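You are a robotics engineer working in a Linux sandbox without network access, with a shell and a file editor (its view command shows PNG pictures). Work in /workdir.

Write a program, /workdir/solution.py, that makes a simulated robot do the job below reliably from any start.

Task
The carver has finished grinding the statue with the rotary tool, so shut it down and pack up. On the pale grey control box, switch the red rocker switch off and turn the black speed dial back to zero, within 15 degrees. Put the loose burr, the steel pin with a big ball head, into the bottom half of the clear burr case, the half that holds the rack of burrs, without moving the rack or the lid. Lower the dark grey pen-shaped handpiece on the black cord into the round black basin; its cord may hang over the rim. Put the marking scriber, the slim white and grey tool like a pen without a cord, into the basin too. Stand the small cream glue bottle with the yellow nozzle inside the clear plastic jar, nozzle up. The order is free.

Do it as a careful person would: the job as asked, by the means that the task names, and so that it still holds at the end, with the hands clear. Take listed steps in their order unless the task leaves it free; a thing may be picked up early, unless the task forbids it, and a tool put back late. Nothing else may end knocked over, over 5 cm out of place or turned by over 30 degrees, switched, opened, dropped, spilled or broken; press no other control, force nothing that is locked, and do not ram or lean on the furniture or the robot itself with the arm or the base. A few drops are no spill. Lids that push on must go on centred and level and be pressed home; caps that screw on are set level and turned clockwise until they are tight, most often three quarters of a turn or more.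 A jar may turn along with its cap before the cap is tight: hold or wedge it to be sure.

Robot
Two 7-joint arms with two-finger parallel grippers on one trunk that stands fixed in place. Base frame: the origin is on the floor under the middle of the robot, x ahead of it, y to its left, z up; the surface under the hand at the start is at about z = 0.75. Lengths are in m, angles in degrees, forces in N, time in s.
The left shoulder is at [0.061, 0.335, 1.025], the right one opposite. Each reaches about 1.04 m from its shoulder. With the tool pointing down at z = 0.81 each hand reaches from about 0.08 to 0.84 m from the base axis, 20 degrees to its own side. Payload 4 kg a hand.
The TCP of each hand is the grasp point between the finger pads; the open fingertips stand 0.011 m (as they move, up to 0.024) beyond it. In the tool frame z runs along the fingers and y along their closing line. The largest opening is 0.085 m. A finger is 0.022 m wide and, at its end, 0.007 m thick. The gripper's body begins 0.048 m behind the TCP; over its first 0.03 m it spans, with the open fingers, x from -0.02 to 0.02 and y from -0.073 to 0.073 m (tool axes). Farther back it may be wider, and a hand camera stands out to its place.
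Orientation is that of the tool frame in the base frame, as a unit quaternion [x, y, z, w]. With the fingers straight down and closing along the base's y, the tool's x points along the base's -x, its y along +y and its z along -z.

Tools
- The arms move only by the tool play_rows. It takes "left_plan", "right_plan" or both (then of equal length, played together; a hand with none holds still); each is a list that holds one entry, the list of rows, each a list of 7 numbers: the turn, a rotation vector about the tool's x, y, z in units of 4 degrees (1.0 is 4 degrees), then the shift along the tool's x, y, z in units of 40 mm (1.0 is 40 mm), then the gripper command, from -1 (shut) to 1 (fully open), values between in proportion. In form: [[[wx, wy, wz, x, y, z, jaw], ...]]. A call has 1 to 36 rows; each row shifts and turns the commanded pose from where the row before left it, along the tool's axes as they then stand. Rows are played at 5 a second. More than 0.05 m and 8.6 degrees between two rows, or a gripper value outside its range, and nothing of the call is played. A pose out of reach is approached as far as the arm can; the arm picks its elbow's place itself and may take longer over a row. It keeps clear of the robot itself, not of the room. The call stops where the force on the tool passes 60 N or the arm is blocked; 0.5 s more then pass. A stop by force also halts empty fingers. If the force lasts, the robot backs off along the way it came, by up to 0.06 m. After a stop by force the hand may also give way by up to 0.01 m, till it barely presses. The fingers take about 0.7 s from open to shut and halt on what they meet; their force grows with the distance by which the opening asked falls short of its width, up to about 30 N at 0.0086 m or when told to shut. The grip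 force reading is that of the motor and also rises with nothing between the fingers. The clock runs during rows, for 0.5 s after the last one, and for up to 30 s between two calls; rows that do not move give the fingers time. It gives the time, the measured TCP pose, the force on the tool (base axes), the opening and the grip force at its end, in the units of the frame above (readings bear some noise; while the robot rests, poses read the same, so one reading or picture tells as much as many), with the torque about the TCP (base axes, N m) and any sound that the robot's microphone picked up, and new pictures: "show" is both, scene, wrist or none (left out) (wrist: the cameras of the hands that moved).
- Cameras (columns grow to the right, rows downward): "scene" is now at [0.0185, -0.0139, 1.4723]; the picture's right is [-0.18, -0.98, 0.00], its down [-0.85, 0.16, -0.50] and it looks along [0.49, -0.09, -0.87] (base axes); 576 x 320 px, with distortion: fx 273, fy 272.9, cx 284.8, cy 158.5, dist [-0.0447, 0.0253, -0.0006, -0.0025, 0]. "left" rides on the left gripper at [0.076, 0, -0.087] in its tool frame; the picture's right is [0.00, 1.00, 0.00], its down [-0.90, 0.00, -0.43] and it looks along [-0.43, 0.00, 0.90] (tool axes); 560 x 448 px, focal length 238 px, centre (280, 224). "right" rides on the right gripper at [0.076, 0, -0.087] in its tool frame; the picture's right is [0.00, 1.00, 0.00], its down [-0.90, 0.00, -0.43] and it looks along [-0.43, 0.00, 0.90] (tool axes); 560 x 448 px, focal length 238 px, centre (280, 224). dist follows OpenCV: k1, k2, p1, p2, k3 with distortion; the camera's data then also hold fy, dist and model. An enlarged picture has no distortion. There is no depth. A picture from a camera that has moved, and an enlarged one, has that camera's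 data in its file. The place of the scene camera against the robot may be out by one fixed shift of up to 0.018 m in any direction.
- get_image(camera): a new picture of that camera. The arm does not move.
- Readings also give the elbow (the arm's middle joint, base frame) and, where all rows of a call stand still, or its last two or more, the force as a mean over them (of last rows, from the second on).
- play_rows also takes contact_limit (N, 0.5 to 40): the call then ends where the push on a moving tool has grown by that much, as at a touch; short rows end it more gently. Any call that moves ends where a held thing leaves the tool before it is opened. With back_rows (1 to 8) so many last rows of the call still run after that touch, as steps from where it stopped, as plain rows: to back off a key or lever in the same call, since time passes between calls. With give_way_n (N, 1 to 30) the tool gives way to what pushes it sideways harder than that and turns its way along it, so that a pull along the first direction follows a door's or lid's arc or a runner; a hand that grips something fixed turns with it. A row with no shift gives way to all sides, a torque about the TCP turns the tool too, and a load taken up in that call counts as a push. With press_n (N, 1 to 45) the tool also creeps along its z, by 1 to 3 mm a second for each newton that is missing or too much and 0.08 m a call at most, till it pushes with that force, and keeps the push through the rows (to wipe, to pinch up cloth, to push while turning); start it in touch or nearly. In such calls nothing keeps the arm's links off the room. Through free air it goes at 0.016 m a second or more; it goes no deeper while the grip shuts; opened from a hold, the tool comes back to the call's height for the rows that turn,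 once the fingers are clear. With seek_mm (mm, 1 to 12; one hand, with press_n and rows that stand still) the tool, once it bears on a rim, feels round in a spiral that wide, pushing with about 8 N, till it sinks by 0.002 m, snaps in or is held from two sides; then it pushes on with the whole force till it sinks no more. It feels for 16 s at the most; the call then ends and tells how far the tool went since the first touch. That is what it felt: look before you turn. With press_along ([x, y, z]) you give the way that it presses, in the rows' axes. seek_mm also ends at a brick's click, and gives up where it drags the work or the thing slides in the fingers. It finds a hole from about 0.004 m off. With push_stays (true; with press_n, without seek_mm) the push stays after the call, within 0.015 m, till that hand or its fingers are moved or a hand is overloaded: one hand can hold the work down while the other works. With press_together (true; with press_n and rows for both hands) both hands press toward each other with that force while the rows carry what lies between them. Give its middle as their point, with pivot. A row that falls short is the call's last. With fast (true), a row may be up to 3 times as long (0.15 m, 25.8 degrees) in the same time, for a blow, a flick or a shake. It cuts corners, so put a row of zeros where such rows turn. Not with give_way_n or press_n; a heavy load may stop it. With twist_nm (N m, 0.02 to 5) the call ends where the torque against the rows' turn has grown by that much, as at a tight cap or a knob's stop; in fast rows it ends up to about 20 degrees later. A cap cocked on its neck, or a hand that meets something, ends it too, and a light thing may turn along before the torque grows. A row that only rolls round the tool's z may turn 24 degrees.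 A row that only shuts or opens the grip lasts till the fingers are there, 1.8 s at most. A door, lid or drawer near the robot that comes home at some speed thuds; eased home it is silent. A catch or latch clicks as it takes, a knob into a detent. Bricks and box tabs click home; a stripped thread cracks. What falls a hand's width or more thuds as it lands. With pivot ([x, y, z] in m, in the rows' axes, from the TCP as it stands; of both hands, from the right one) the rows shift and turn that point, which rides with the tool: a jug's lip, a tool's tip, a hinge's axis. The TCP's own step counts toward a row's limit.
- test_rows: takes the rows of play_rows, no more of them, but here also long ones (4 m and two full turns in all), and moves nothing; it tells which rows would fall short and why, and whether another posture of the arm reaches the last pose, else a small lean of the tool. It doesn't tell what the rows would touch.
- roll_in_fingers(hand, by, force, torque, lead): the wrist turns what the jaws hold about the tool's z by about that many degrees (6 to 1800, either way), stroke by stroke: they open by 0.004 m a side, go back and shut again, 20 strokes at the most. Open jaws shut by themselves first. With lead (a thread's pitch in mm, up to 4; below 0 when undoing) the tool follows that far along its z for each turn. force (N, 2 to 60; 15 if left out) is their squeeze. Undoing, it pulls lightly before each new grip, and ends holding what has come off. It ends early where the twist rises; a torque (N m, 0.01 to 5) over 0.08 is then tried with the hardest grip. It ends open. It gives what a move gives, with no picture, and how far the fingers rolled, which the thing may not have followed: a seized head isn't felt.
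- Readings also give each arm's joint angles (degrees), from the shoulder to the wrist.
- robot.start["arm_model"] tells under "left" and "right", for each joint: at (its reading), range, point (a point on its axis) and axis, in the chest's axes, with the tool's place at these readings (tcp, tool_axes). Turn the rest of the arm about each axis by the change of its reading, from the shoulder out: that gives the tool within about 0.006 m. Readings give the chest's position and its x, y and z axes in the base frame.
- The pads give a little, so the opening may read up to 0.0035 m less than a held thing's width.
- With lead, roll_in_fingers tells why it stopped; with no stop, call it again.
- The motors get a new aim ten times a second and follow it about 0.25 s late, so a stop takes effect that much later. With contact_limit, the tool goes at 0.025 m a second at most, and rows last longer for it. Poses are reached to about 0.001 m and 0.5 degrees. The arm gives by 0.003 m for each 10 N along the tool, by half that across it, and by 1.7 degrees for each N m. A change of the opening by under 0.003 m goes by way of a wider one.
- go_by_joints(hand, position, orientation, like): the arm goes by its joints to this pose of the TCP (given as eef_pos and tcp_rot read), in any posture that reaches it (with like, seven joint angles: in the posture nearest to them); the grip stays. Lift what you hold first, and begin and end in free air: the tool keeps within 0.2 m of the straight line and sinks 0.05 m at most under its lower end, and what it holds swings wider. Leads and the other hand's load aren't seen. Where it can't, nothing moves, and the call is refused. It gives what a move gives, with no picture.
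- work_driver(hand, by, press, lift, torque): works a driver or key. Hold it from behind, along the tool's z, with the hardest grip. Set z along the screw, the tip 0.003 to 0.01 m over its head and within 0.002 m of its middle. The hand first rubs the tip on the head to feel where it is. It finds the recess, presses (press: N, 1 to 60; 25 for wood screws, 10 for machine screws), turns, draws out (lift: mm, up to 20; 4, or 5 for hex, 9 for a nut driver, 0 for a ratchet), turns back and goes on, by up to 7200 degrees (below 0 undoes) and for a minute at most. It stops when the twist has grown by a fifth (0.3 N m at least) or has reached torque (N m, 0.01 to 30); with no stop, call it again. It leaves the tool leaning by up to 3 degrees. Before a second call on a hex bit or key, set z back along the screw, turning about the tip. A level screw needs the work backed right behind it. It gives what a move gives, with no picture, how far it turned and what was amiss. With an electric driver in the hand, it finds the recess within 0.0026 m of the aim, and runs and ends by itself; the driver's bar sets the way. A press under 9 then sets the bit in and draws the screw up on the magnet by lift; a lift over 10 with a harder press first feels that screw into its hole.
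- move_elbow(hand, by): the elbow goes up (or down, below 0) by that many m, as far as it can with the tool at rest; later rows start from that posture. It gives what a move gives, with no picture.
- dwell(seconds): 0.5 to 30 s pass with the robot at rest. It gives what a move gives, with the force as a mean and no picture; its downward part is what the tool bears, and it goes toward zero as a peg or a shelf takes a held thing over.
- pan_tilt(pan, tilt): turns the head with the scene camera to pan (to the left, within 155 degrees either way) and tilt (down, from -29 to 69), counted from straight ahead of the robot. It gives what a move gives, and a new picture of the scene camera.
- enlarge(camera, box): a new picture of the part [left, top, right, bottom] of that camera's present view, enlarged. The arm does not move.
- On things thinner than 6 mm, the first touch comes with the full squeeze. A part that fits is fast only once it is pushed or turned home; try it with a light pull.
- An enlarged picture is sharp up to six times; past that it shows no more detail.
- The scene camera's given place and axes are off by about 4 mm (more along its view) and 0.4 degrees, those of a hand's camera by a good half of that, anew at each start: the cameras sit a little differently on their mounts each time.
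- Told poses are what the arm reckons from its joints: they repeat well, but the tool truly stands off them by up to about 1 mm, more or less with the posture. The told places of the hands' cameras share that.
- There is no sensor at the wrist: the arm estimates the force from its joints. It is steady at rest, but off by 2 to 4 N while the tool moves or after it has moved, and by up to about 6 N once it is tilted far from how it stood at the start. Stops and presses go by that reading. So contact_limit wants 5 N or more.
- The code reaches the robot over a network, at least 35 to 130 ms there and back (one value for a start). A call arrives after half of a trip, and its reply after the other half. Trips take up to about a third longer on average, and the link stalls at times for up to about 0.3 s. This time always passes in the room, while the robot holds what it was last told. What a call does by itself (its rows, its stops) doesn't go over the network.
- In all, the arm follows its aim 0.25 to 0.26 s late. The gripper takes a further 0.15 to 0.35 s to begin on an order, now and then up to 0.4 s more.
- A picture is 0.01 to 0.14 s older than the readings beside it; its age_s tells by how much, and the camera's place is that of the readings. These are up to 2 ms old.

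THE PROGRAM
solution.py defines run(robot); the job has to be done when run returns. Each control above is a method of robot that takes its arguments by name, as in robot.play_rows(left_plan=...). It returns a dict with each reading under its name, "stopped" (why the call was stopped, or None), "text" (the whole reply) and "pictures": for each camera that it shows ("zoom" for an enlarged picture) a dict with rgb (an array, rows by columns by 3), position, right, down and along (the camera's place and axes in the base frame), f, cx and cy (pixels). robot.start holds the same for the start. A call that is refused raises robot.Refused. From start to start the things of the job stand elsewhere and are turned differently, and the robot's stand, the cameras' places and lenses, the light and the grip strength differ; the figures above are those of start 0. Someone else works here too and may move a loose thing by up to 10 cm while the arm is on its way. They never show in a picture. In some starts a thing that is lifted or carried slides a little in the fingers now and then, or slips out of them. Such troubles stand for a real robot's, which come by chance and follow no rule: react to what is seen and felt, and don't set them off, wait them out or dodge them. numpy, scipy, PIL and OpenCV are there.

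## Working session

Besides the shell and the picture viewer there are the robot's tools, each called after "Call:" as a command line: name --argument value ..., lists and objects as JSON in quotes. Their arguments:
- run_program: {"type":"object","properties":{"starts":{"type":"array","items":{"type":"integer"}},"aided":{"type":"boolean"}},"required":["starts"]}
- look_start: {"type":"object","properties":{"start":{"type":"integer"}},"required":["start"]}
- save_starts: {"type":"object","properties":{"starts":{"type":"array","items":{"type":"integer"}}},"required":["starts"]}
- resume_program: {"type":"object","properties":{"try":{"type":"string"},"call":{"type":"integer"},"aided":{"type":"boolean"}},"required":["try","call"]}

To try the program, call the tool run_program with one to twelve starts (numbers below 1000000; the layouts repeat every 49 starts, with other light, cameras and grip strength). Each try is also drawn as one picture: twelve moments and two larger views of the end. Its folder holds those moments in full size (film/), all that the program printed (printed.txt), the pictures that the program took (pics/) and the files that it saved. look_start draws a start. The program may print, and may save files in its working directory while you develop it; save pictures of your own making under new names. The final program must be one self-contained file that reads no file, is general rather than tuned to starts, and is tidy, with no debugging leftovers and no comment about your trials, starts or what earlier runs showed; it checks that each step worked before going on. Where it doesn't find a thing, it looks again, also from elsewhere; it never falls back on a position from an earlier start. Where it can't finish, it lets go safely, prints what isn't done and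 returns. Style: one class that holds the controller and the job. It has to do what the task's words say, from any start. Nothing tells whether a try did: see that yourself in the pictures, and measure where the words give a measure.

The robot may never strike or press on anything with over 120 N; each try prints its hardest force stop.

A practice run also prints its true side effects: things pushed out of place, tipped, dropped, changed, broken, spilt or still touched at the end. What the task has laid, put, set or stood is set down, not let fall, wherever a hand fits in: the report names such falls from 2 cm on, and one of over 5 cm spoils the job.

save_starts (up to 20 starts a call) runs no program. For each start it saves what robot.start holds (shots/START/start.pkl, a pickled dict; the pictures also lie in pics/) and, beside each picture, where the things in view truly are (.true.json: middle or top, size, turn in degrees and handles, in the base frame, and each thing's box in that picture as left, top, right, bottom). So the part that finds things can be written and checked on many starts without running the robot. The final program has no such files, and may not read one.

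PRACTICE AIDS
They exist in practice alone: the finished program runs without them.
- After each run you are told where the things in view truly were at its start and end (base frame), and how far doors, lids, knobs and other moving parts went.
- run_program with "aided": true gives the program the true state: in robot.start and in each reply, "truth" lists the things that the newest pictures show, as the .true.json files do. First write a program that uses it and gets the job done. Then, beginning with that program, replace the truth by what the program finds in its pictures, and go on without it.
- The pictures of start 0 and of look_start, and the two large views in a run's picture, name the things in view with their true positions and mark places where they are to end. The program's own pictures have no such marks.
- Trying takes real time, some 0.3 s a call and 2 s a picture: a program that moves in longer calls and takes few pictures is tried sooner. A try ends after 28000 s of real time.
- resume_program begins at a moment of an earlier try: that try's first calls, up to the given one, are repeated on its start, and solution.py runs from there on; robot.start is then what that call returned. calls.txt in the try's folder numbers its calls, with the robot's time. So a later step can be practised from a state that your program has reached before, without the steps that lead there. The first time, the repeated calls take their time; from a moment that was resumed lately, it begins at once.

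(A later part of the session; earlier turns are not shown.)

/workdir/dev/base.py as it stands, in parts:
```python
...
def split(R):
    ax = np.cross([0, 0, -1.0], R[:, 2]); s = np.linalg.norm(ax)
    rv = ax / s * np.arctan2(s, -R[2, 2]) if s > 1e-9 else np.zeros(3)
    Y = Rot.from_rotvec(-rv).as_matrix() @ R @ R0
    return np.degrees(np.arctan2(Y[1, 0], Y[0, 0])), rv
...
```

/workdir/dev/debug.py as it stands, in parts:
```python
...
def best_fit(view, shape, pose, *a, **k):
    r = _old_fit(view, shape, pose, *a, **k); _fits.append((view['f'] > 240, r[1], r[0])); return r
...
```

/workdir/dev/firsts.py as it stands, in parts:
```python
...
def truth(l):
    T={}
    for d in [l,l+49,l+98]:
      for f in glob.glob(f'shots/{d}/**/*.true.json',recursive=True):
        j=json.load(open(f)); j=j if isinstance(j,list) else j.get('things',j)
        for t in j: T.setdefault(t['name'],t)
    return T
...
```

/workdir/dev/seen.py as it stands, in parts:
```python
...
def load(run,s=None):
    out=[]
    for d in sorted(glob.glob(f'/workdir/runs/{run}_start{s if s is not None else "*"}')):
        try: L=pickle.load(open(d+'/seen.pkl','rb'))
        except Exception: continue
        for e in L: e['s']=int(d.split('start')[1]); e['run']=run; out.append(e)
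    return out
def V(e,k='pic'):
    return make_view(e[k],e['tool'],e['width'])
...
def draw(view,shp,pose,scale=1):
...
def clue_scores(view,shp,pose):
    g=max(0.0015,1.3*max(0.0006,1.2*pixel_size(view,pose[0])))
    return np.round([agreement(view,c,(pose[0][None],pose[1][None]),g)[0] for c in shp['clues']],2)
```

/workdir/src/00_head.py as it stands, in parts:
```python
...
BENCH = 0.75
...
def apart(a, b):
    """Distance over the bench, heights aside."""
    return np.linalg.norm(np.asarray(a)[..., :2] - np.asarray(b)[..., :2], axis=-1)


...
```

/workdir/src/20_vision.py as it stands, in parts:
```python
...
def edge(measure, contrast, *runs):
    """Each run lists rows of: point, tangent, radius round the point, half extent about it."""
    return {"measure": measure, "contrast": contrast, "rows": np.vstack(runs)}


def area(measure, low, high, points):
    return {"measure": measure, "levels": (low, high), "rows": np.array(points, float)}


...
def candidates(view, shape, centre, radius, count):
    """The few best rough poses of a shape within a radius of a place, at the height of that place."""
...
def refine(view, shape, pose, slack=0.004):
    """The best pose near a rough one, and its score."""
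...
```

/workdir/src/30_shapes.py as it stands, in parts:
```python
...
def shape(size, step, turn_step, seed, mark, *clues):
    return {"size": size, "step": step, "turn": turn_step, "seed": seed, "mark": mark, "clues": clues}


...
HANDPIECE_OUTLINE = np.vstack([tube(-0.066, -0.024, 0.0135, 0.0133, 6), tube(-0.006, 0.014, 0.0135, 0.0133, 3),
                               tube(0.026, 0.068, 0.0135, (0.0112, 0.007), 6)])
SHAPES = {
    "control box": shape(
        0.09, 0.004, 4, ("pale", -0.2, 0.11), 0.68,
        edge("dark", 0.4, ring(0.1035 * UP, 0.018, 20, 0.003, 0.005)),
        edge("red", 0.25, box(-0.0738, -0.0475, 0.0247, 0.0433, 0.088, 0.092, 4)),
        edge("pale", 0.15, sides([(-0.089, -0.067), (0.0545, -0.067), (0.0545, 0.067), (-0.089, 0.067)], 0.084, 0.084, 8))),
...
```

Call:
run_program --starts '[118,119,120,121,122,123,124,125,126,127]'

```text
start 118: the program ran to its end; ended at 265 s after 165 calls; force stops 0; side effects: none; picture: runs/017_start118/film.png
truly, at the start (base frame, m): power switch middle [0.739, -0.266, 0.842], turned to 14.0 degrees (shut -14.0, open 14.0); speed dial middle [0.799, -0.3, 0.853], turned to 150.0 degrees (shut 0.0, open 270.0); round burr middle [0.386, -0.34, 0.753], turned -90.0 degrees; burr case top [0.343, -0.151, 0.754], turned -30.0 degrees; rotary handpiece middle [0.676, 0.281, 0.763], turned 126.0 degrees; black rubber basin top [0.34, 0.04, 0.754], turned -90.0 degrees; marking scriber middle [0.506, 0.263, 0.759], turned 98.0 degrees; glue bottle middle [0.219, 0.433, 0.799], turned 153.0 degrees; plastic jar top [0.4, 0.32, 0.753], turned -90.0 degrees; plastic jar middle [0.4, 0.32, 0.797], turned -90.0 degrees; collet ring middle [0.676, 0.281, 0.763], turned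 to -0.0 degrees (shut 0.0, open 60.0); black rubber basin middle [0.34, 0.04, 0.786], turned -90.0 degrees; rough prop block middle [0.689, 0.486, 0.772], turned -149.0 degrees; whetstone soaking trough middle [0.56, -0.625, 0.777], turned 0.0 degrees; large whetstone middle [0.58, -0.53, 0.764], turned -10.0 degrees
truly, at the end (base frame, m): power switch middle [0.737, -0.266, 0.842], turned to -14.0 degrees (shut -14.0, open 14.0); speed dial middle [0.799, -0.3, 0.853], turned to 1.3 degrees (shut 0.0, open 270.0); round burr middle [0.352, -0.139, 0.757], turned 57.0 degrees; burr case top [0.343, -0.151, 0.754], turned -30.0 degrees; rotary handpiece middle [0.337, 0.033, 0.786], turned -160.0 degrees; black rubber basin top [0.34, 0.04, 0.754], turned -90.0 degrees; marking scriber middle [0.362, 0.059, 0.763], turned 132.0 degrees; glue bottle middle [0.399, 0.319, 0.803], turned 123.0 degrees; plastic jar top [0.4, 0.32, 0.753], turned -90.0 degrees; plastic jar middle [0.4, 0.32, 0.797], turned -90.0 degrees; whetstone soaking trough middle [0.56, -0.625, 0.777], turned 0.0 degrees; large whetstone middle [0.58, -0.53, 0.764], turned -10.0 degrees; rough prop block middle [0.689, 0.486, 0.772], turned -149.0 degrees; rough prop block middle [0.659, 0.649, 0.772], turned -143.0 degrees
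truly, parts that move: power switch turns from -14 (shut) to 14 (open) degrees: 14 at the start, -14 to 14 on the way, -14 at the end; speed dial turns from 0 (shut) to 270 (open) degrees: 150 at the start, 1.3 to 150 on the way, 1.3 at the end; collet ring turns from 0 (shut) to 60 (open) degrees: -0 at the start, -0 to -0 on the way, 0 at the end; direction switch slides from 0 (shut) to 16 (open) mm: 0 at the start, 0 to 0 on the way, 0 at the end; burr rack turns from 0 (shut) to 75 (open) degrees: 72.1 at the start, 72.1 to 72.1 on the way, 72.1 at the end; burr case lid turns from 0 (shut) to 180 (open) degrees: 180 at the start, 180 to 180 on the way, 180 at the end
All done.

start 119: the program ran to its end; ended at 265 s after 163 calls; force stops 0; side effects: none; picture: runs/017_start119/film.png
truly, at the start (base frame, m): power switch middle [0.739, -0.266, 0.842], turned to 14.0 degrees (shut -14.0, open 14.0); speed dial middle [0.799, -0.3, 0.853], turned to 150.0 degrees (shut 0.0, open 270.0); round burr middle [0.386, -0.34, 0.753], turned -90.0 degrees; burr case top [0.268, -0.214, 0.754], turned 108.0 degrees; rotary handpiece middle [0.676, 0.281, 0.763], turned 126.0 degrees; black rubber basin top [0.34, 0.04, 0.754], turned -90.0 degrees; marking scriber middle [0.506, 0.263, 0.759], turned 98.0 degrees; glue bottle middle [0.311, 0.423, 0.799], turned 125.0 degrees; plastic jar top [0.4, 0.32, 0.753], turned -90.0 degrees; plastic jar middle [0.4, 0.32, 0.797], turned -90.0 degrees; black rubber basin middle [0.34, 0.04, 0.786], turned -90.0 degrees; whetstone soaking trough middle [0.56, -0.625, 0.777], turned 0.0 degrees; large whetstone middle [0.58, -0.53, 0.764], turned -10.0 degrees; drum burr middle [0.291, -0.259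, 0.781], turned 108.0 degrees; collet ring middle [0.676, 0.281, 0.763], turned to -0.0 degrees (shut 0.0, open 60.0)
truly, at the end (base frame, m): power switch middle [0.737, -0.266, 0.842], turned to -14.0 degrees (shut -14.0, open 14.0); speed dial middle [0.8, -0.299, 0.853], turned to 2.5 degrees (shut 0.0, open 270.0); round burr middle [0.238, -0.222, 0.757], turned -123.0 degrees; burr case top [0.268, -0.214, 0.754], turned 108.0 degrees; rotary handpiece middle [0.353, 0.046, 0.786], turned -157.0 degrees; black rubber basin top [0.34, 0.04, 0.754], turned -90.0 degrees; marking scriber middle [0.32, 0.017, 0.762], turned 133.0 degrees; glue bottle middle [0.402, 0.321, 0.803], turned 110.0 degrees; plastic jar middle [0.4, 0.32, 0.797], turned -90.0 degrees; whetstone soaking trough middle [0.56, -0.625, 0.777], turned 0.0 degrees; large whetstone middle [0.58, -0.53, 0.764], turned -10.0 degrees; drum burr middle [0.291, -0.259, 0.781], turned 108.0 degrees; cone burr middle [0.286, -0.242, 0.781], turned 108.0 degrees; rough prop block middle [0.689, 0.486, 0.772], turned -149.0 degrees; drum burr middle [0.284, -0.23, 0.777], turned 108.0 degrees; rough prop block middle [0.659, 0.649, 0.772], turned -143.0 degrees
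truly, parts that move: power switch turns from -14 (shut) to 14 (open) degrees: 14 at the start, -14 to 14 on the way, -14 at the end; speed dial turns from 0 (shut) to 270 (open) degrees: 150 at the start, 2.5 to 150 on the way, 2.5 at the end; collet ring turns from 0 (shut) to 60 (open) degrees: -0 at the start, -0 to -0 on the way, 0 at the end; burr rack turns from 0 (shut) to 75 (open) degrees: 72.1 at the start, 72.1 to 72.1 on the way, 72.1 at the end; burr case lid turns from 0 (shut) to 180 (open) degrees: 180 at the start, 180 to 180 on the way, 180 at the end; direction switch slides from 0 (shut) to 16 (open) mm: 0 at the start, 0 to 0 on the way, 0 at the end
All done.

start 120: the program ran to its end; ended at 289 s after 169 calls; force stops 0; side effects: none; picture: runs/017_start120/film.png
truly, at the start (base frame, m): power switch middle [0.739, -0.216, 0.842], turned to 14.0 degrees (shut -14.0, open 14.0); speed dial middle [0.799, -0.25, 0.853], turned to 150.0 degrees (shut 0.0, open 270.0); round burr middle [0.386, -0.29, 0.753], turned -90.0 degrees; burr case top [0.251, -0.134, 0.754], turned 172.0 degrees; rotary handpiece middle [0.677, 0.331, 0.763], turned 126.0 degrees; black rubber basin top [0.34, 0.09, 0.754], turned -90.0 degrees; marking scriber middle [0.506, 0.313, 0.759], turned 98.0 degrees; glue bottle middle [0.202, 0.247, 0.799], turned -66.0 degrees; plastic jar top [0.4, 0.37, 0.753], turned -90.0 degrees; black rubber basin middle [0.34, 0.09, 0.786], turned -90.0 degrees; plastic jar middle [0.4, 0.37, 0.797], turned -90.0 degrees; whetstone soaking trough middle [0.56, -0.575, 0.777], turned 0.0 degrees; large whetstone middle [0.58, -0.48, 0.764], turned -10.0 degrees
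truly, at the end (base frame, m): power switch middle [0.737, -0.216, 0.842], turned to -14.0 degrees (shut -14.0, open 14.0); speed dial middle [0.799, -0.25, 0.853], turned to 0.3 degrees (shut 0.0, open 270.0); round burr middle [0.258, -0.135, 0.757], turned 62.0 degrees; burr case top [0.251, -0.134, 0.754], turned 172.0 degrees; rotary handpiece middle [0.352, 0.096, 0.786], turned -157.0 degrees; black rubber basin top [0.34, 0.09, 0.754], turned -90.0 degrees; marking scriber middle [0.318, 0.069, 0.763], turned 132.0 degrees; glue bottle middle [0.392, 0.369, 0.803], turned -36.0 degrees; plastic jar top [0.4, 0.37, 0.753], turned -90.0 degrees; plastic jar middle [0.4, 0.37, 0.797], turned -90.0 degrees; whetstone soaking trough middle [0.56, -0.575, 0.777], turned 0.0 degrees; large whetstone middle [0.58, -0.48, 0.764], turned -10.0 degrees; rough prop block middle [0.689, 0.536, 0.772], turned -149.0 degrees
truly, parts that move: power switch turns from -14 (shut) to 14 (open) degrees: 14 at the start, -14 to 14 on the way, -14 at the end; speed dial turns from 0 (shut) to 270 (open) degrees: 150 at the start, 0.3 to 150.1 on the way, 0.3 at the end; collet ring turns from 0 (shut) to 60 (open) degrees: -0 at the start, -0 to -0 on the way, 0 at the end; burr rack turns from 0 (shut) to 75 (open) degrees: 72.1 at the start, 72.1 to 72.1 on the way, 72.1 at the end; burr case lid turns from 0 (shut) to 180 (open) degrees: 180 at the start, 180 to 180 on the way, 180 at the end; direction switch slides from 0 (shut) to 16 (open) mm: 0 at the start, 0 to 0 on the way, 0 at the end
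All done.

start 121: the program ran to its end; ended at 266 s after 167 calls; force stops 0; side effects: none; picture: runs/017_start121/film.png
truly, at the start (base frame, m): power switch middle [0.789, -0.266, 0.842], turned to 14.0 degrees (shut -14.0, open 14.0); speed dial middle [0.849, -0.3, 0.853], turned to 150.0 degrees (shut 0.0, open 270.0); round burr middle [0.436, -0.34, 0.753], turned -90.0 degrees; burr case top [0.389, -0.246, 0.754], turned -165.0 degrees; rotary handpiece middle [0.726, 0.281, 0.763], turned 126.0 degrees; black rubber basin top [0.39, 0.04, 0.754], turned -90.0 degrees; marking scriber middle [0.556, 0.263, 0.759], turned 98.0 degrees; glue bottle middle [0.357, 0.332, 0.799], turned 101.0 degrees; plastic jar top [0.45, 0.32, 0.753], turned -90.0 degrees; plastic jar middle [0.45, 0.32, 0.797], turned -90.0 degrees; black rubber basin middle [0.39, 0.04, 0.786], turned -90.0 degrees; collet ring middle [0.726, 0.281, 0.763], turned to -0.0 degrees (shut 0.0, open 60.0); rough prop block middle [0.739, 0.486, 0.772], turned -149.0 degrees; small lead plug middle [0.805, 0.081, 0.753], turned 82.0 degrees; handpiece cord middle [0.659, -0.079, 0.753]
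truly, at the end (base frame, m): power switch middle [0.787, -0.266, 0.842], turned to -14.0 degrees (shut -14.0, open 14.0); speed dial middle [0.849, -0.3, 0.853], turned to 0.5 degrees (shut 0.0, open 270.0); round burr middle [0.393, -0.263, 0.757], turned -75.0 degrees; burr case top [0.389, -0.246, 0.754], turned -165.0 degrees; rotary handpiece middle [0.401, 0.047, 0.785], turned -156.0 degrees; black rubber basin top [0.391, 0.04, 0.754], turned -91.0 degrees; marking scriber middle [0.37, 0.019, 0.763], turned 131.0 degrees; glue bottle middle [0.451, 0.321, 0.803], turned 102.0 degrees; plastic jar middle [0.45, 0.32, 0.797], turned -90.0 degrees; whetstone soaking trough middle [0.61, -0.625, 0.777], turned 0.0 degrees; large whetstone middle [0.63, -0.53, 0.764], turned -10.0 degrees; ball burr middle [0.345, -0.248, 0.779], turned -165.0 degrees; drum burr middle [0.379, -0.24, 0.781], turned -165.0 degrees; ball burr middle [0.4, -0.232, 0.776], turned -165.0 degrees; drum burr middle [0.406, -0.231, 0.777], turned -165.0 degrees; cone burr middle [0.418, -0.23, 0.781], turned -165.0 degrees
truly, parts that move: power switch turns from -14 (shut) to 14 (open) degrees: 14 at the start, -14 to 14 on the way, -14 at the end; speed dial turns from 0 (shut) to 270 (open) degrees: 150 at the start, 0.5 to 150.1 on the way, 0.5 at the end; collet ring turns from 0 (shut) to 60 (open) degrees: -0 at the start, -0 to -0 on the way, 0 at the end; burr rack turns from 0 (shut) to 75 (open) degrees: 72.1 at the start, 72.1 to 72.1 on the way, 72.1 at the end; direction switch slides from 0 (shut) to 16 (open) mm: 0 at the start, 0 to 0 on the way, 0 at the end; burr case lid turns from 0 (shut) to 180 (open) degrees: 180 at the start, 180 to 180 on the way, 180 at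 the end
All done.

start 122: the program ran to its end; ended at 286 s after 191 calls; force stops 0; side effects: none; picture: runs/017_start122/film.png
truly, at the start (base frame, m): speed dial middle [0.849, -0.35, 0.853], turned to 150.0 degrees (shut 0.0, open 270.0); round burr middle [0.436, -0.39, 0.753], turned -90.0 degrees; burr case top [0.414, -0.257, 0.754], turned 178.0 degrees; rotary handpiece middle [0.726, 0.231, 0.763], turned 126.0 degrees; black rubber basin top [0.39, -0.01, 0.754], turned -90.0 degrees; marking scriber middle [0.556, 0.213, 0.759], turned 98.0 degrees; glue bottle middle [0.297, 0.301, 0.799], turned 14.0 degrees; plastic jar top [0.45, 0.27, 0.753], turned -90.0 degrees; plastic jar middle [0.45, 0.27, 0.797], turned -90.0 degrees; whetstone soaking trough middle [0.61, -0.675, 0.777], turned 0.0 degrees; collet ring middle [0.726, 0.231, 0.763], turned to -0.0 degrees (shut 0.0, open 60.0); black rubber basin middle [0.39, -0.01, 0.786], turned -90.0 degrees; large whetstone middle [0.63, -0.58, 0.764], turned -10.0 degrees; rough prop block middle [0.739, 0.436, 0.772], turned -149.0 degrees
truly, at the end (base frame, m): speed dial middle [0.849, -0.35, 0.853], turned to 2.1 degrees (shut 0.0, open 270.0); round burr middle [0.411, -0.255, 0.757], turned -77.0 degrees; burr case top [0.414, -0.257, 0.754], turned 178.0 degrees; rotary handpiece middle [0.402, 0.0, 0.786], turned -158.0 degrees; black rubber basin top [0.39, -0.01, 0.754], turned -90.0 degrees; marking scriber middle [0.37, -0.032, 0.763], turned 132.0 degrees; glue bottle middle [0.451, 0.27, 0.803], turned 29.0 degrees; plastic jar top [0.45, 0.27, 0.753], turned -90.0 degrees; plastic jar middle [0.45, 0.27, 0.797], turned -90.0 degrees; whetstone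 soaking trough middle [0.61, -0.675, 0.777], turned 0.0 degrees; large whetstone middle [0.63, -0.58, 0.764], turned -10.0 degrees; drum burr middle [0.406, -0.248, 0.781], turned 178.0 degrees; ball burr middle [0.371, -0.246, 0.779], turned 178.0 degrees; flame burr middle [0.382, -0.247, 0.781], turned 178.0 degrees; drum burr middle [0.377, -0.245, 0.776], turned 178.0 degrees; ball burr middle [0.4, -0.246, 0.776], turned 178.0 degrees
truly, parts that move: speed dial turns from 0 (shut) to 270 (open) degrees: 150 at the start, 2.1 to 150.1 on the way, 2.1 at the end; collet ring turns from 0 (shut) to 60 (open) degrees: -0 at the start, -0 to -0 on the way, 0 at the end; power switch turns from -14 (shut) to 14 (open) degrees: 14 at the start, -14 to 14 on the way, -14 at the end; direction switch slides from 0 (shut) to 16 (open) mm: 0 at the start, 0 to 0 on the way, -0 at the end; burr case lid turns from 0 (shut) to 180 (open) degrees: 180 at the start, 180 to 180 on the way, 180 at the end; burr rack turns from 0 (shut) to 75 (open) degrees: 72.1 at the start, 72.1 to 72.1 on the way, 72.1 at the end
All done.

start 123: the program ran to its end; ended at 278 s after 168 calls; force stops 0; side effects: none; picture: runs/017_start123/film.png
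truly, at the start (base frame, m): power switch middle [0.739, -0.266, 0.842], turned to 14.0 degrees (shut -14.0, open 14.0); speed dial middle [0.799, -0.3, 0.853], turned to 150.0 degrees (shut 0.0, open 270.0); round burr middle [0.386, -0.34, 0.753], turned -87.0 degrees; burr case top [0.27, -0.255, 0.754], turned 26.0 degrees; rotary handpiece middle [0.676, 0.281, 0.763], turned 126.0 degrees; black rubber basin top [0.34, 0.04, 0.754], turned -90.0 degrees; marking scriber middle [0.506, 0.263, 0.759], turned 98.0 degrees; glue bottle middle [0.265, 0.309, 0.799], turned 172.0 degrees; plastic jar top [0.4, 0.32, 0.753], turned -90.0 degrees; plastic jar middle [0.4, 0.32, 0.797], turned -90.0 degrees; black rubber basin middle [0.34, 0.04, 0.786], turned -90.0 degrees; whetstone soaking trough middle [0.56, -0.625, 0.777], turned 0.0 degrees; burr case lid middle [0.304, -0.325, 0.753], turned to 180.0 degrees (shut 0.0, open 180.0); large whetstone middle [0.58, -0.53, 0.764], turned -10.0 degrees; drum burr middle [0.23, -0.284, 0.781], turned 26.0 degrees; ball burr middle [0.235, -0.283, 0.778], turned 26.0 degrees
truly, at the end (base frame, m): power switch middle [0.737, -0.266, 0.842], turned to -14.0 degrees (shut -14.0, open 14.0); speed dial middle [0.799, -0.3, 0.853], turned to 0.7 degrees (shut 0.0, open 270.0); burr case top [0.27, -0.255, 0.754], turned 26.0 degrees; rotary handpiece middle [0.335, 0.035, 0.785], turned -148.0 degrees; black rubber basin top [0.34, 0.04, 0.754], turned -90.0 degrees; marking scriber middle [0.357, 0.064, 0.763], turned 144.0 degrees; glue bottle middle [0.397, 0.321, 0.803], turned -173.0 degrees; plastic jar middle [0.4, 0.32, 0.797], turned -90.0 degrees; whetstone soaking trough middle [0.56, -0.625, 0.777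], turned 0.0 degrees; large whetstone middle [0.58, -0.53, 0.764], turned -10.0 degrees; burr case lid middle [0.304, -0.324, 0.753], turned to 180.0 degrees (shut 0.0, open 180.0); drum burr middle [0.23, -0.284, 0.781], turned 26.0 degrees; cone burr middle [0.245, -0.277, 0.781], turned 26.0 degrees; ball burr middle [0.235, -0.283, 0.778], turned 26.0 degrees; drum burr middle [0.257, -0.273, 0.777], turned 26.0 degrees; flame burr middle [0.251, -0.275, 0.777], turned 26.0 degrees
truly, parts that move: power switch turns from -14 (shut) to 14 (open) degrees: 14 at the start, -14 to 14 on the way, -14 at the end; speed dial turns from 0 (shut) to 270 (open) degrees: 150 at the start, 0.7 to 150 on the way, 0.7 at the end; burr case lid turns from 0 (shut) to 180 (open) degrees: 180 at the start, 180 to 180 on the way, 180 at the end; collet ring turns from 0 (shut) to 60 (open) degrees: -0 at the start, -0 to -0 on the way, 0 at the end; burr rack turns from 0 (shut) to 75 (open) degrees: 72.3 at the start, 72.3 to 72.3 on the way, 72.3 at the end; direction switch slides from 0 (shut) to 16 (open) mm: 0 at the start, 0 to 0 on the way, 0 at the end
All done.

start 124: the program ran to its end; ended at 257 s after 171 calls; force stops 0; side effects: none; picture: runs/017_start124/film.png
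truly, at the start (base frame, m): power switch middle [0.739, -0.266, 0.842], turned to 14.0 degrees (shut -14.0, open 14.0); speed dial middle [0.799, -0.3, 0.853], turned to 150.0 degrees (shut 0.0, open 270.0); round burr middle [0.386, -0.34, 0.753], turned -90.0 degrees; burr case top [0.255, -0.17, 0.754], turned 177.0 degrees; rotary handpiece middle [0.676, 0.281, 0.763], turned 126.0 degrees; black rubber basin top [0.34, 0.04, 0.754], turned -90.0 degrees; marking scriber middle [0.506, 0.263, 0.759], turned 98.0 degrees; glue bottle middle [0.387, 0.224, 0.799], turned -140.0 degrees; plastic jar top [0.4, 0.32, 0.753], turned -90.0 degrees; plastic jar middle [0.4, 0.32, 0.797], turned -90.0 degrees; black rubber basin middle [0.34, 0.04, 0.786], turned -90.0 degrees; whetstone soaking trough middle [0.56, -0.625, 0.777], turned 0.0 degrees; collet ring middle [0.676, 0.281, 0.763], turned to -0.0 degrees (shut 0.0, open 60.0); large whetstone middle [0.58, -0.53, 0.764], turned -10.0 degrees; handpiece cord middle [0.609, -0.079, 0.753]
truly, at the end (base frame, m): power switch middle [0.737, -0.266, 0.842], turned to -14.0 degrees (shut -14.0, open 14.0); speed dial middle [0.799, -0.3, 0.853], turned to 0.2 degrees (shut 0.0, open 270.0); round burr middle [0.25, -0.191, 0.757], turned -92.0 degrees; burr case top [0.255, -0.17, 0.754], turned 177.0 degrees; rotary handpiece middle [0.35, 0.05, 0.786], turned -158.0 degrees; black rubber basin top [0.34, 0.04, 0.754], turned -90.0 degrees; marking scriber middle [0.319, 0.018, 0.763], turned 131.0 degrees; glue bottle middle [0.402, 0.321, 0.803], turned -125.0 degrees; plastic jar top [0.4, 0.32, 0.753], turned -90.0 degrees; plastic jar middle [0.4, 0.32, 0.797], turned -90.0 degrees; whetstone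 soaking trough middle [0.56, -0.625, 0.777], turned 0.0 degrees; large whetstone middle [0.58, -0.53, 0.764], turned -10.0 degrees; rough prop block middle [0.689, 0.486, 0.772], turned -149.0 degrees; rough prop block middle [0.659, 0.649, 0.772], turned -143.0 degrees
truly, parts that move: power switch turns from -14 (shut) to 14 (open) degrees: 14 at the start, -14 to 14 on the way, -14 at the end; speed dial turns from 0 (shut) to 270 (open) degrees: 150 at the start, 0.2 to 150 on the way, 0.2 at the end; collet ring turns from 0 (shut) to 60 (open) degrees: -0 at the start, -0 to -0 on the way, 0 at the end; burr rack turns from 0 (shut) to 75 (open) degrees: 72.1 at the start, 72.1 to 72.1 on the way, 72.1 at the end; burr case lid turns from 0 (shut) to 180 (open) degrees: 180 at the start, 180 to 180 on the way, 180 at the end; direction switch slides from 0 (shut) to 16 (open) mm: 0 at the start, 0 to 0 on the way, 0 at the end
All done.

start 125: the program ran to its end; ended at 281 s after 175 calls; force stops 0; side effects: none; picture: runs/017_start125/film.png
truly, at the start (base frame, m): power switch middle [0.739, -0.216, 0.842], turned to 14.0 degrees (shut -14.0, open 14.0); speed dial middle [0.799, -0.25, 0.853], turned to 150.0 degrees (shut 0.0, open 270.0); round burr middle [0.386, -0.29, 0.753], turned -90.0 degrees; burr case top [0.248, -0.107, 0.754], turned -120.0 degrees; rotary handpiece middle [0.676, 0.331, 0.763], turned 126.0 degrees; black rubber basin top [0.34, 0.09, 0.754], turned -90.0 degrees; marking scriber middle [0.506, 0.313, 0.759], turned 98.0 degrees; glue bottle middle [0.23, 0.377, 0.799], turned -33.0 degrees; plastic jar top [0.4, 0.37, 0.753], turned -90.0 degrees; whetstone soaking trough middle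 [0.56, -0.575, 0.777], turned 0.0 degrees; large whetstone middle [0.58, -0.48, 0.764], turned -10.0 degrees; plastic jar middle [0.4, 0.37, 0.797], turned -90.0 degrees; black rubber basin middle [0.34, 0.09, 0.786], turned -90.0 degrees
truly, at the end (base frame, m): power switch middle [0.737, -0.216, 0.842], turned to -14.0 degrees (shut -14.0, open 14.0); speed dial middle [0.799, -0.25, 0.853], turned to 1.8 degrees (shut 0.0, open 270.0); round burr middle [0.256, -0.111, 0.757], turned 148.0 degrees; burr case top [0.248, -0.107, 0.754], turned -120.0 degrees; rotary handpiece middle [0.35, 0.1, 0.786], turned -156.0 degrees; black rubber basin top [0.34, 0.09, 0.754], turned -90.0 degrees; marking scriber middle [0.319, 0.069, 0.763], turned 132.0 degrees; glue bottle middle [0.392, 0.37, 0.803], turned -48.0 degrees; plastic jar top [0.4, 0.37, 0.753], turned -90.0 degrees; plastic jar middle [0.4, 0.37, 0.797], turned -90.0 degrees; whetstone soaking trough middle [0.56, -0.575, 0.777], turned 0.0 degrees; large whetstone middle [0.58, -0.48, 0.764], turned -10.0 degrees; rough prop block middle [0.689, 0.536, 0.772], turned -149.0 degrees
truly, parts that move: power switch turns from -14 (shut) to 14 (open) degrees: 14 at the start, -14 to 14 on the way, -14 at the end; speed dial turns from 0 (shut) to 270 (open) degrees: 150 at the start, 1.8 to 150.1 on the way, 1.8 at the end; collet ring turns from 0 (shut) to 60 (open) degrees: -0 at the start, -0 to -0 on the way, 0 at the end; burr rack turns from 0 (shut) to 75 (open) degrees: 72.1 at the start, 72.1 to 72.1 on the way, 72.1 at the end; burr case lid turns from 0 (shut) to 180 (open) degrees: 180 at the start, 180 to 180 on the way, 180 at the end; direction switch slides from 0 (shut) to 16 (open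) mm: 0 at the start, 0 to 0 on the way, 0 at the end
All done.

start 126: the program ran to its end; ended at 277 s after 168 calls; force stops 0; side effects: none; picture: runs/017_start126/film.png
truly, at the start (base frame, m): power switch middle [0.739, -0.316, 0.842], turned to 14.0 degrees (shut -14.0, open 14.0); speed dial middle [0.799, -0.35, 0.853], turned to 150.0 degrees (shut 0.0, open 270.0); round burr middle [0.386, -0.39, 0.753], turned -90.0 degrees; burr case top [0.386, -0.274, 0.754], turned -128.0 degrees; rotary handpiece middle [0.676, 0.231, 0.763], turned 126.0 degrees; black rubber basin top [0.34, -0.01, 0.754], turned -90.0 degrees; marking scriber middle [0.506, 0.213, 0.759], turned 98.0 degrees; glue bottle middle [0.231, 0.264, 0.799], turned -15.0 degrees; plastic jar top [0.4, 0.27, 0.753], turned -90.0 degrees; plastic jar middle [0.4, 0.27, 0.797], turned -90.0 degrees; black rubber basin middle [0.34, -0.01, 0.786], turned -90.0 degrees
truly, at the end (base frame, m): power switch middle [0.737, -0.316, 0.842], turned to -14.0 degrees (shut -14.0, open 14.0); speed dial middle [0.799, -0.35, 0.853], turned to 1.3 degrees (shut 0.0, open 270.0); round burr middle [0.396, -0.286, 0.757], turned -38.0 degrees; burr case top [0.386, -0.274, 0.754], turned -128.0 degrees; rotary handpiece middle [0.336, -0.012, 0.785], turned -152.0 degrees; black rubber basin top [0.34, -0.01, 0.754], turned -90.0 degrees; marking scriber middle [0.359, 0.013, 0.763], turned 143.0 degrees; glue bottle middle [0.397, 0.269, 0.803], turned 15.0 degrees; plastic jar middle [0.4, 0.27, 0.797], turned -90.0 degrees; large whetstone middle [0.58, -0.58, 0.764], turned -10.0 degrees; whetstone soaking trough middle [0.56, -0.675, 0.777], turned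 0.0 degrees; drum burr middle [0.374, -0.275, 0.781], turned -128.0 degrees; drum burr middle [0.39, -0.252, 0.777], turned -128.0 degrees; burr rack middle [0.374, -0.265, 0.765], turned to 72.1 degrees (shut 0.0, open 75.0); handpiece rest middle [0.56, -0.35, 0.765], turned -90.0 degrees; burr case middle [0.386, -0.274, 0.756], turned -128.0 degrees
truly, parts that move: power switch turns from -14 (shut) to 14 (open) degrees: 14 at the start, -14 to 14 on the way, -14 at the end; speed dial turns from 0 (shut) to 270 (open) degrees: 150 at the start, 1.2 to 150 on the way, 1.3 at the end; burr rack turns from 0 (shut) to 75 (open) degrees: 72.1 at the start, 72.1 to 72.1 on the way, 72.1 at the end; collet ring turns from 0 (shut) to 60 (open) degrees: -0 at the start, -0 to -0 on the way, 0 at the end; burr case lid turns from 0 (shut) to 180 (open) degrees: 180 at the start, 180 to 180 on the way, 180 at the end; direction switch slides from 0 (shut) to 16 (open) mm: 0 at the start, 0 to 0 on the way, 0 at the end
All done.

start 127: the program ran to its end; ended at 266 s after 165 calls; force stops 0; side effects: none; picture: runs/017_start127/film.png
truly, at the start (base frame, m): power switch middle [0.739, -0.266, 0.842], turned to 14.0 degrees (shut -14.0, open 14.0); speed dial middle [0.799, -0.3, 0.853], turned to 150.0 degrees (shut 0.0, open 270.0); round burr middle [0.386, -0.34, 0.753], turned -90.0 degrees; burr case top [0.268, -0.29, 0.754], turned 162.0 degrees; rotary handpiece middle [0.676, 0.281, 0.763], turned 126.0 degrees; black rubber basin top [0.34, 0.04, 0.754], turned -90.0 degrees; marking scriber middle [0.506, 0.263, 0.759], turned 98.0 degrees; glue bottle middle [0.26, 0.465, 0.799], turned 43.0 degrees; plastic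 jar top [0.4, 0.32, 0.753], turned -90.0 degrees; plastic jar middle [0.4, 0.32, 0.797], turned -90.0 degrees; black rubber basin middle [0.34, 0.04, 0.786], turned -90.0 degrees; drum burr middle [0.317, -0.297, 0.781], turned 162.0 degrees; ball burr middle [0.312, -0.294, 0.778], turned 162.0 degrees; cone burr middle [0.301, -0.292, 0.781], turned 162.0 degrees; needle burr middle [0.306, -0.292, 0.778], turned 162.0 degrees; flame burr middle [0.295, -0.289, 0.777], turned 162.0 degrees
truly, at the end (base frame, m): power switch middle [0.737, -0.266, 0.842], turned to -14.0 degrees (shut -14.0, open 14.0); speed dial middle [0.799, -0.299, 0.853], turned to 0.1 degrees (shut 0.0, open 270.0); round burr middle [0.257, -0.304, 0.757], turned -108.0 degrees; burr case top [0.268, -0.29, 0.754], turned 162.0 degrees; rotary handpiece middle [0.352, 0.052, 0.785], turned -159.0 degrees; black rubber basin top [0.34, 0.04, 0.754], turned -90.0 degrees; marking scriber middle [0.32, 0.022, 0.763], turned 131.0 degrees; glue bottle middle [0.401, 0.32, 0.803], turned 13.0 degrees; plastic jar top [0.4, 0.32, 0.753], turned -90.0 degrees; plastic jar middle [0.4, 0.32, 0.797], turned -90.0 degrees; whetstone soaking trough middle [0.56, -0.625, 0.777], turned 0.0 degrees; large whetstone middle [0.58, -0.53, 0.764], turned -10.0 degrees; drum burr middle [0.317, -0.297, 0.781], turned 162.0 degrees; burr rack middle [0.272, -0.276, 0.765], turned to 72.1 degrees (shut 0.0, open 75.0); burr case middle [0.268, -0.29, 0.756], turned 162.0 degrees; rough prop block middle [0.689, 0.486, 0.772], turned -149.0 degrees
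truly, parts that move: power switch turns from -14 (shut) to 14 (open) degrees: 14 at the start, -14 to 14 on the way, -14 at the end; speed dial turns from 0 (shut) to 270 (open) degrees: 150 at the start, -0 to 150 on the way, 0.1 at the end; collet ring turns from 0 (shut) to 60 (open) degrees: -0 at the start, -0 to -0 on the way, 0 at the end; direction switch slides from 0 (shut) to 16 (open) mm: 0 at the start, 0 to 0 on the way, 0 at the end; burr rack turns from 0 (shut) to 75 (open) degrees: 72.1 at the start, 72.1 to 72.1 on the way, 72.1 at the end; burr case lid turns from 0 (shut) to 180 (open) degrees: 180 at the start, 180 to 180 on the way, 180 at the end
All done.
```

```bash
cd /workdir; for d in runs/017_start*; do echo -n "${d#runs/017_} "; grep -v 'get_image\|enlarge' $d/log.txt | grep -A1 'LOW' | grep SPOT | sed -E 's/  SPOT ([a-z]{4})[a-z]* #[0-9]+ \[(.*)\] (at|NONE).*/\1 \3 \2/' | awk '{printf "%s %s %s | ", $1,$2,$NF}'; echo; done; cat dev/seen.py
```

```text
start118 burr at z0.98 | burr at z0.91 | scri at z0.87 | scri at z0.88 | hand NONE 0.25 | hand NONE 0.21 | bott at z0.92 | bott at z0.90 | 
start119 burr at z0.99 | burr at z0.95 | scri at z0.94 | scri at z0.93 | hand NONE 0.29 | hand NONE 0.21 | bott at z0.91 | bott at z0.90 | 
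start120 burr at z0.99 | burr at z0.99 | scri at z0.91 | scri at z0.91 | hand NONE 0.19 | hand NONE 0.20 | bott at z0.79 | bott at z0.76 | 
start121 burr at z0.99 | burr at z0.94 | scri at z0.85 | scri at z0.87 | hand NONE 0.35 | hand NONE 0.24 | bott at z0.89 | bott at z0.88 | 
start122 burr at z0.96 | burr at z0.94 | scri at z0.95 | scri at z0.86 | hand NONE 0.25 | hand NONE 0.22 | bott at z0.87 | bott at z0.85 | 
start123 burr NONE z0.78 | burr NONE z0.78 | scri at z0.94 | scri at z0.87 | hand NONE 0.26 | hand NONE 0.25 | bott at z0.89 | bott at z0.81 | 
start124 burr at z0.98 | burr at z0.95 | scri at z0.92 | scri at z0.91 | hand NONE 0.28 | hand NONE 0.27 | bott at z0.87 | bott at z0.85 | 
start125 burr at z1.00 | burr at z0.99 | scri at z0.94 | scri at z0.89 | hand NONE 0.23 | hand NONE 0.17 | bott at z0.83 | bott at z0.81 | 
start126 burr at z0.97 | burr at z0.93 | scri at z0.93 | scri at z0.91 | hand NONE 0.28 | hand NONE 0.26 | bott at z0.85 | bott at z0.80 | 
start127 burr at z0.99 | burr at z0.99 | scri at z0.89 | scri at z0.90 | hand NONE 0.23 | hand NONE 0.23 | bott at z0.92 | bott at z0.91 | 
import sys,time; sys.path.insert(0,'/workdir/dev')
import util; from util import mont,glob,pickle
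exec(''.join(open(f).read() for f in sorted(glob.glob('/workdir/src/[0-4]*.py'))))
NAME={'control box':'speed dial','burr':'round burr','case':'burr case_top','handpiece':'rotary handpiece','scriber':'marking scriber','bottle':'glue bottle','fallen bottle':'glue bottle','jar':'plastic jar','basin':'black rubber basin_top'}
def load(run,s=None):
    out=[]
    for d in sorted(glob.glob(f'/workdir/runs/{run}_start{s if s is not None else "*"}')):
        try: L=pickle.load(open(d+'/seen.pkl','rb'))
        except Exception: continue
        for e in L: e['s']=int(d.split('start')[1]); e['run']=run; out.append(e)
    return out
def V(e,k='pic'):
    return make_view(e[k],e['tool'],e['width'])
def tpos(e,n=None):
    t=e['truth'].get(NAME[n or e['name']])
    return None if t is None else np.array(t.get('centre',t.get('top')))
def draw(view,shp,pose,scale=1):
    im=cv2.resize(view['rgb'][...,::-1],None,fx=scale,fy=scale,interpolation=cv2.INTER_CUBIC).copy()
    for k,c in enumerate(shp['clues']):
        rows=c['rows']; pts=pose[0]+rows[:,:3]@pose[1].T
        if rows.shape[1]>3:
            o=normalised(np.cross(pts-view['position'],rows[:,3:6]@pose[1].T)); e=rows[:,7:]@pose[1].T
            pts=pts+e*np.sign((o*e).sum(-1,keepdims=True))+rows[:,6:7]*o
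        for u,v in zip(*project(view,pts)):
            if abs(u)<3000 and abs(v)<3000: cv2.circle(im,(int(u*scale),int(v*scale)),1,[(0,255,0),(255,255,0),(255,0,255),(0,255,255),(255,0,0)][k%5],-1)
    return im
def clue_scores(view,shp,pose):
    g=max(0.0015,1.3*max(0.0006,1.2*pixel_size(view,pose[0])))
    return np.round([agreement(view,c,(pose[0][None],pose[1][None]),g)[0] for c in shp['clues']],2)
```

```bash
cd /workdir; grep -h 'SPOT handpiece' runs/017_start11[89]/log.txt runs/017_start12[01]/log.txt | cut -c1-140; cat > dev/t30.py <<'E'
from seen import *
L=[e for e in load('017') if e['s'] in (118,121,123)]
ims=[]
for e in L:
    if e['name']=='handpiece' and e['s']!=123 and (e.get('tag') or e['radius']==0.13):
        v=V(e); p=e['places']['handpiece']; print(e['s'],e.get('tag'),clue_scores(v,SHAPES['handpiece'],p)); ims.append(draw(v,SHAPES['handpiece'],p))
print(len(ims))
ims=ims[:6]
cv2.imwrite('/workdir/view/a.png',np.vstack([np.hstack(ims[:3]),np.hstack(ims[3:6])])[::1,::1])
E
cd dev; python3 t30.py
```

```text
  SPOT handpiece #10 [0.78 0.54 0.51 0.38 0.41 z0.78] at [0.6759, 0.2801, 0.75] h36 cal [-0.4, -0.4, -3.0]
  SPOT handpiece #115 [0.44 0.32 0.36 0.35 0.31 0.45] NONE cal [0.4, -0.8, -1.5]
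  SPOT handpiece #118 [0.77 0.47 0.45 0.45 0.38 0.75 z0.74] at [0.6757, 0.2803, 0.75] h36 cal [0.4, -0.8, -1.5]
  SPOT handpiece #121 [0.25 0.25] NONE cal [0.4, -0.8, -1.5]
  SPOT handpiece #123 [0.21] NONE cal [0.4, -0.8, -1.5]
  SPOT handpiece #10 [0.82 0.54 0.48 0.39 0.38 z0.79] at [0.6757, 0.2799, 0.75] h36 cal [3.2, 0.0, 4.5]
  SPOT handpiece #116 [0.55 0.36 0.36 0.36 0.34 0.55 z0.59] at [0.6762, 0.2811, 0.75] h36 cal [2.8, -1.6, 3.0]
  SPOT handpiece #119 [0.28 0.29] NONE cal [2.8, -1.6, 3.0]
  SPOT handpiece #121 [0.21] NONE cal [2.8, -1.6, 3.0]
  SPOT handpiece #10 [0.86 0.61 0.56 0.29 0.37 z0.87] at [0.6774, 0.3296, 0.75] h35 cal [-2.0, 0.4, 0.0]
  SPOT handpiece #118 [0.25 0.25] NONE cal [-1.2, 0.0, 0.0]
  SPOT handpiece #121 [0.84 0.54 0.58 0.48 0.40 0.83 z0.84] at [0.6764, 0.3288, 0.75] h36 cal [-1.2, 0.0, 0.0]
  SPOT handpiece #124 [0.19] NONE cal [-1.2, 0.0, 0.0]
  SPOT handpiece #126 [0.20] NONE cal [-1.2, 0.0, 0.0]
  SPOT handpiece #10 [0.82 0.56 0.49 0.45 0.38 z0.80] at [0.7252, 0.2798, 0.75] h36 cal [2.8, -2.0, 1.5]
  SPOT handpiece #118 [0.57 0.38 0.36 0.35 0.32 0.58 z0.58] at [0.7245, 0.2813, 0.75] h36 cal [2.0, -3.2, 0.0]
  SPOT handpiece #121 [0.35 0.35] NONE cal [1.6, -3.2, 0.0]
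  SPOT handpiece #123 [0.24] NONE cal [1.6, -3.2, 0.0]
118 None [0.2  0.5  0.79 0.26]
118 None [0.8  0.92 0.63 0.65]
118 low45 [0.03 0.2  0.9  0.21]
118 low12 [0.   0.08 0.88 0.12]
121 None [0.21 0.57 0.72 0.41]
121 low45 [0.36 0.11 0.9  0.18]
121 low12 [0.31 0.01 0.81 0.16]
7
```

View /workdir/view/a.png

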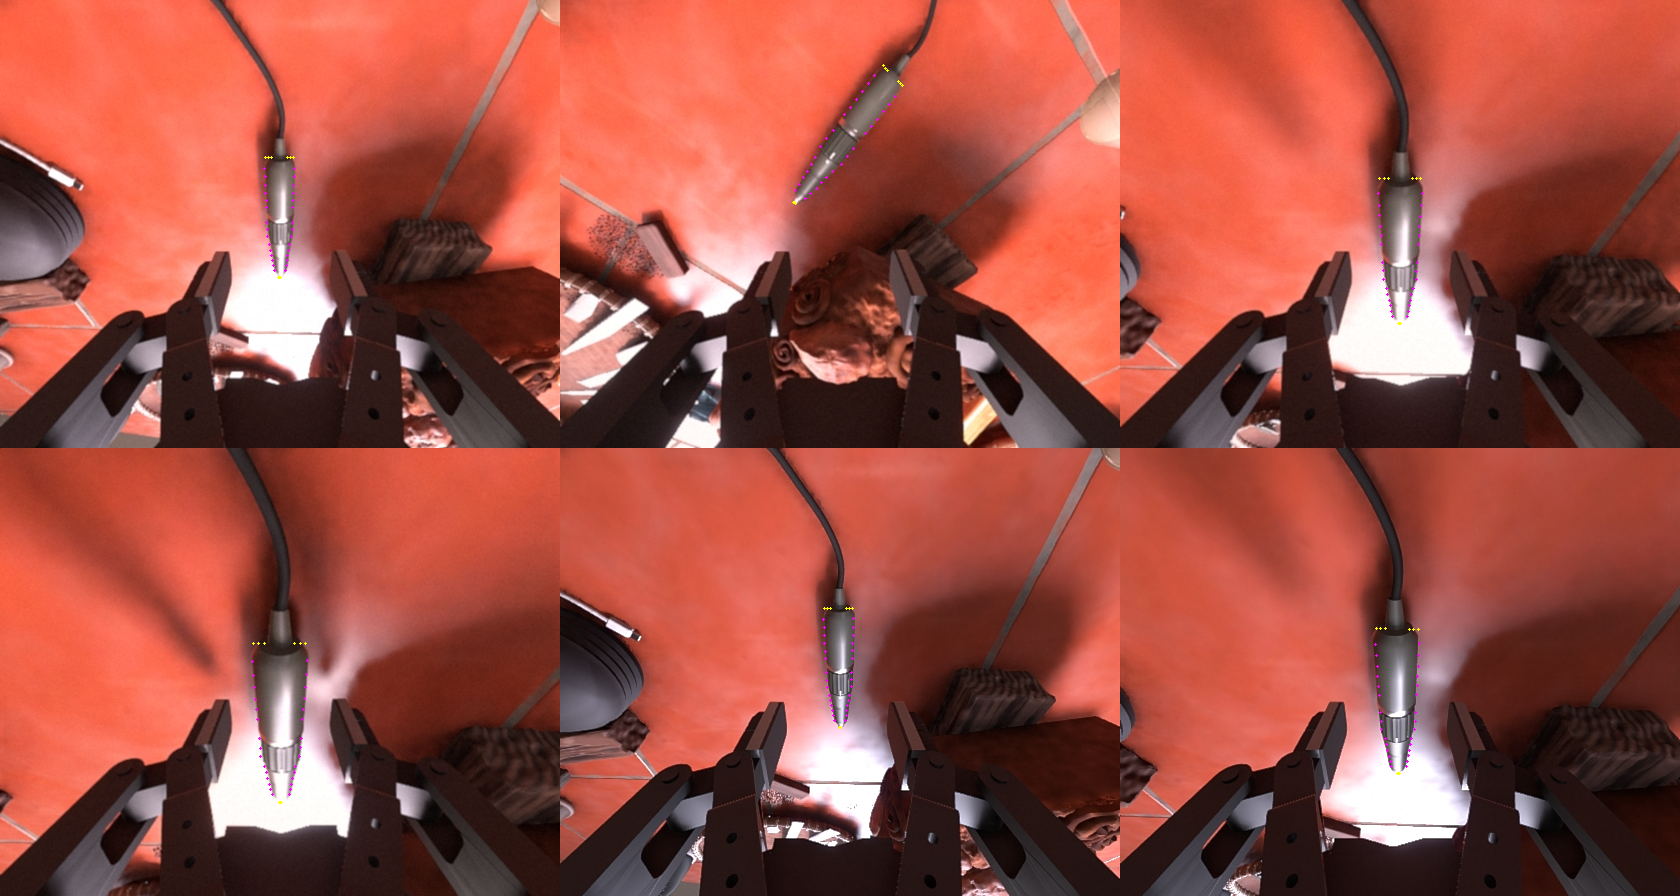

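```bash
cd /workdir/dev; cat > t31.py <<'E'
from seen import *
import sys
K=float(sys.argv[1]); C=float(sys.argv[2])
H=HANDPIECE_OUTLINE; old=SHAPES['handpiece']
ends=old['clues'][3]['rows']
new=shape(0.09,0.004,4,("pale",-0.2,0.0135),0.65,
  edge('grey',C,H[H[:,3]>0]),edge('grey',C,H[H[:,3]<0]),edge('dark',0.3,H),edge('grey',C,ends),
  area('pale',-0.22,-0.12,[(x,y,0.022) for x in np.linspace(-0.07,0.05,7) for y in (-0.004,0.004)]))
rows=[]
for run in ('013','017'):
  for s in sorted(int(d.split('start')[1]) for d in glob.glob(f'/workdir/runs/{run}_start*')):
    L=load(run,s); truth=[e['found'] for e in L if e['name']=='handpiece' and e['found']][0]
    seenn=set()
    for e in L:
        if e['n'] in seenn or e['held']: continue
        if not (e['name']=='handpiece' or (e['n']<25 and e['name'] in('case','control box','jar') and s%3==0)): continue
        if e['name']!='handpiece' and e['name'] in seenn: continue
        seenn|={e['n'],e['name']}
        v=V(e); v['grey']=v['pale']+K*v['dark']; out=[]
        for shp in (old,new):
            t=refine(v,shp,truth)[1] if e['name']=='handpiece' else np.nan
            f=0
            if not e.get('tag'):
                c=np.append(v['position'][:2],BENCH) if e['radius']!=0.13 else e['centre']
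                fits=[best_fit(v,shp,p) for p in candidates(v,shp,c,max(e['radius'],.13),5)]
                f=max([sc for p,sc in fits if not (apart(p[0],truth[0])<.012)]+[0])
            out+=[t,f]
        rows.append((e.get('tag') or ('survey' if e['radius']!=0.13 else 'near'),*out))
for tag in ('survey','near','low45','low12'):
    a=np.array([r[1:] for r in rows if r[0]==tag]); print(tag,len(a),'old true min/med %.2f %.2f false max %.2f | new true %.2f %.2f false max %.2f'%(np.nanmin(a[:,0]),np.nanmedian(a[:,0]),a[:,1].max(),np.nanmin(a[:,2]),np.nanmedian(a[:,2]),a[:,3].max()))
E
(python3 t31.py 0.3 0.2 > /tmp/a1 &  python3 t31.py 0.2 0.15 > /tmp/a2; wait); cat /tmp/a1 /tmp/a2
```

```text
survey 43 old true min/med 0.78 0.85 false max 0.60 | new true 0.80 0.87 false max 0.69
near 39 old true min/med 0.17 0.56 false max 0.54 | new true 0.59 0.78 false max 0.65
low45 10 old true min/med 0.17 0.26 false max 0.00 | new true 0.55 0.70 false max 0.00
low12 10 old true min/med 0.17 0.21 false max 0.00 | new true 0.43 0.66 false max 0.00
survey 43 old true min/med 0.78 0.85 false max 0.60 | new true 0.84 0.90 false max 0.70
near 39 old true min/med 0.17 0.56 false max 0.54 | new true 0.57 0.81 false max 0.68
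low45 10 old true min/med 0.17 0.26 false max 0.00 | new true 0.50 0.67 false max 0.00
low12 10 old true min/med 0.17 0.21 false max 0.00 | new true 0.33 0.63 false max 0.00
```

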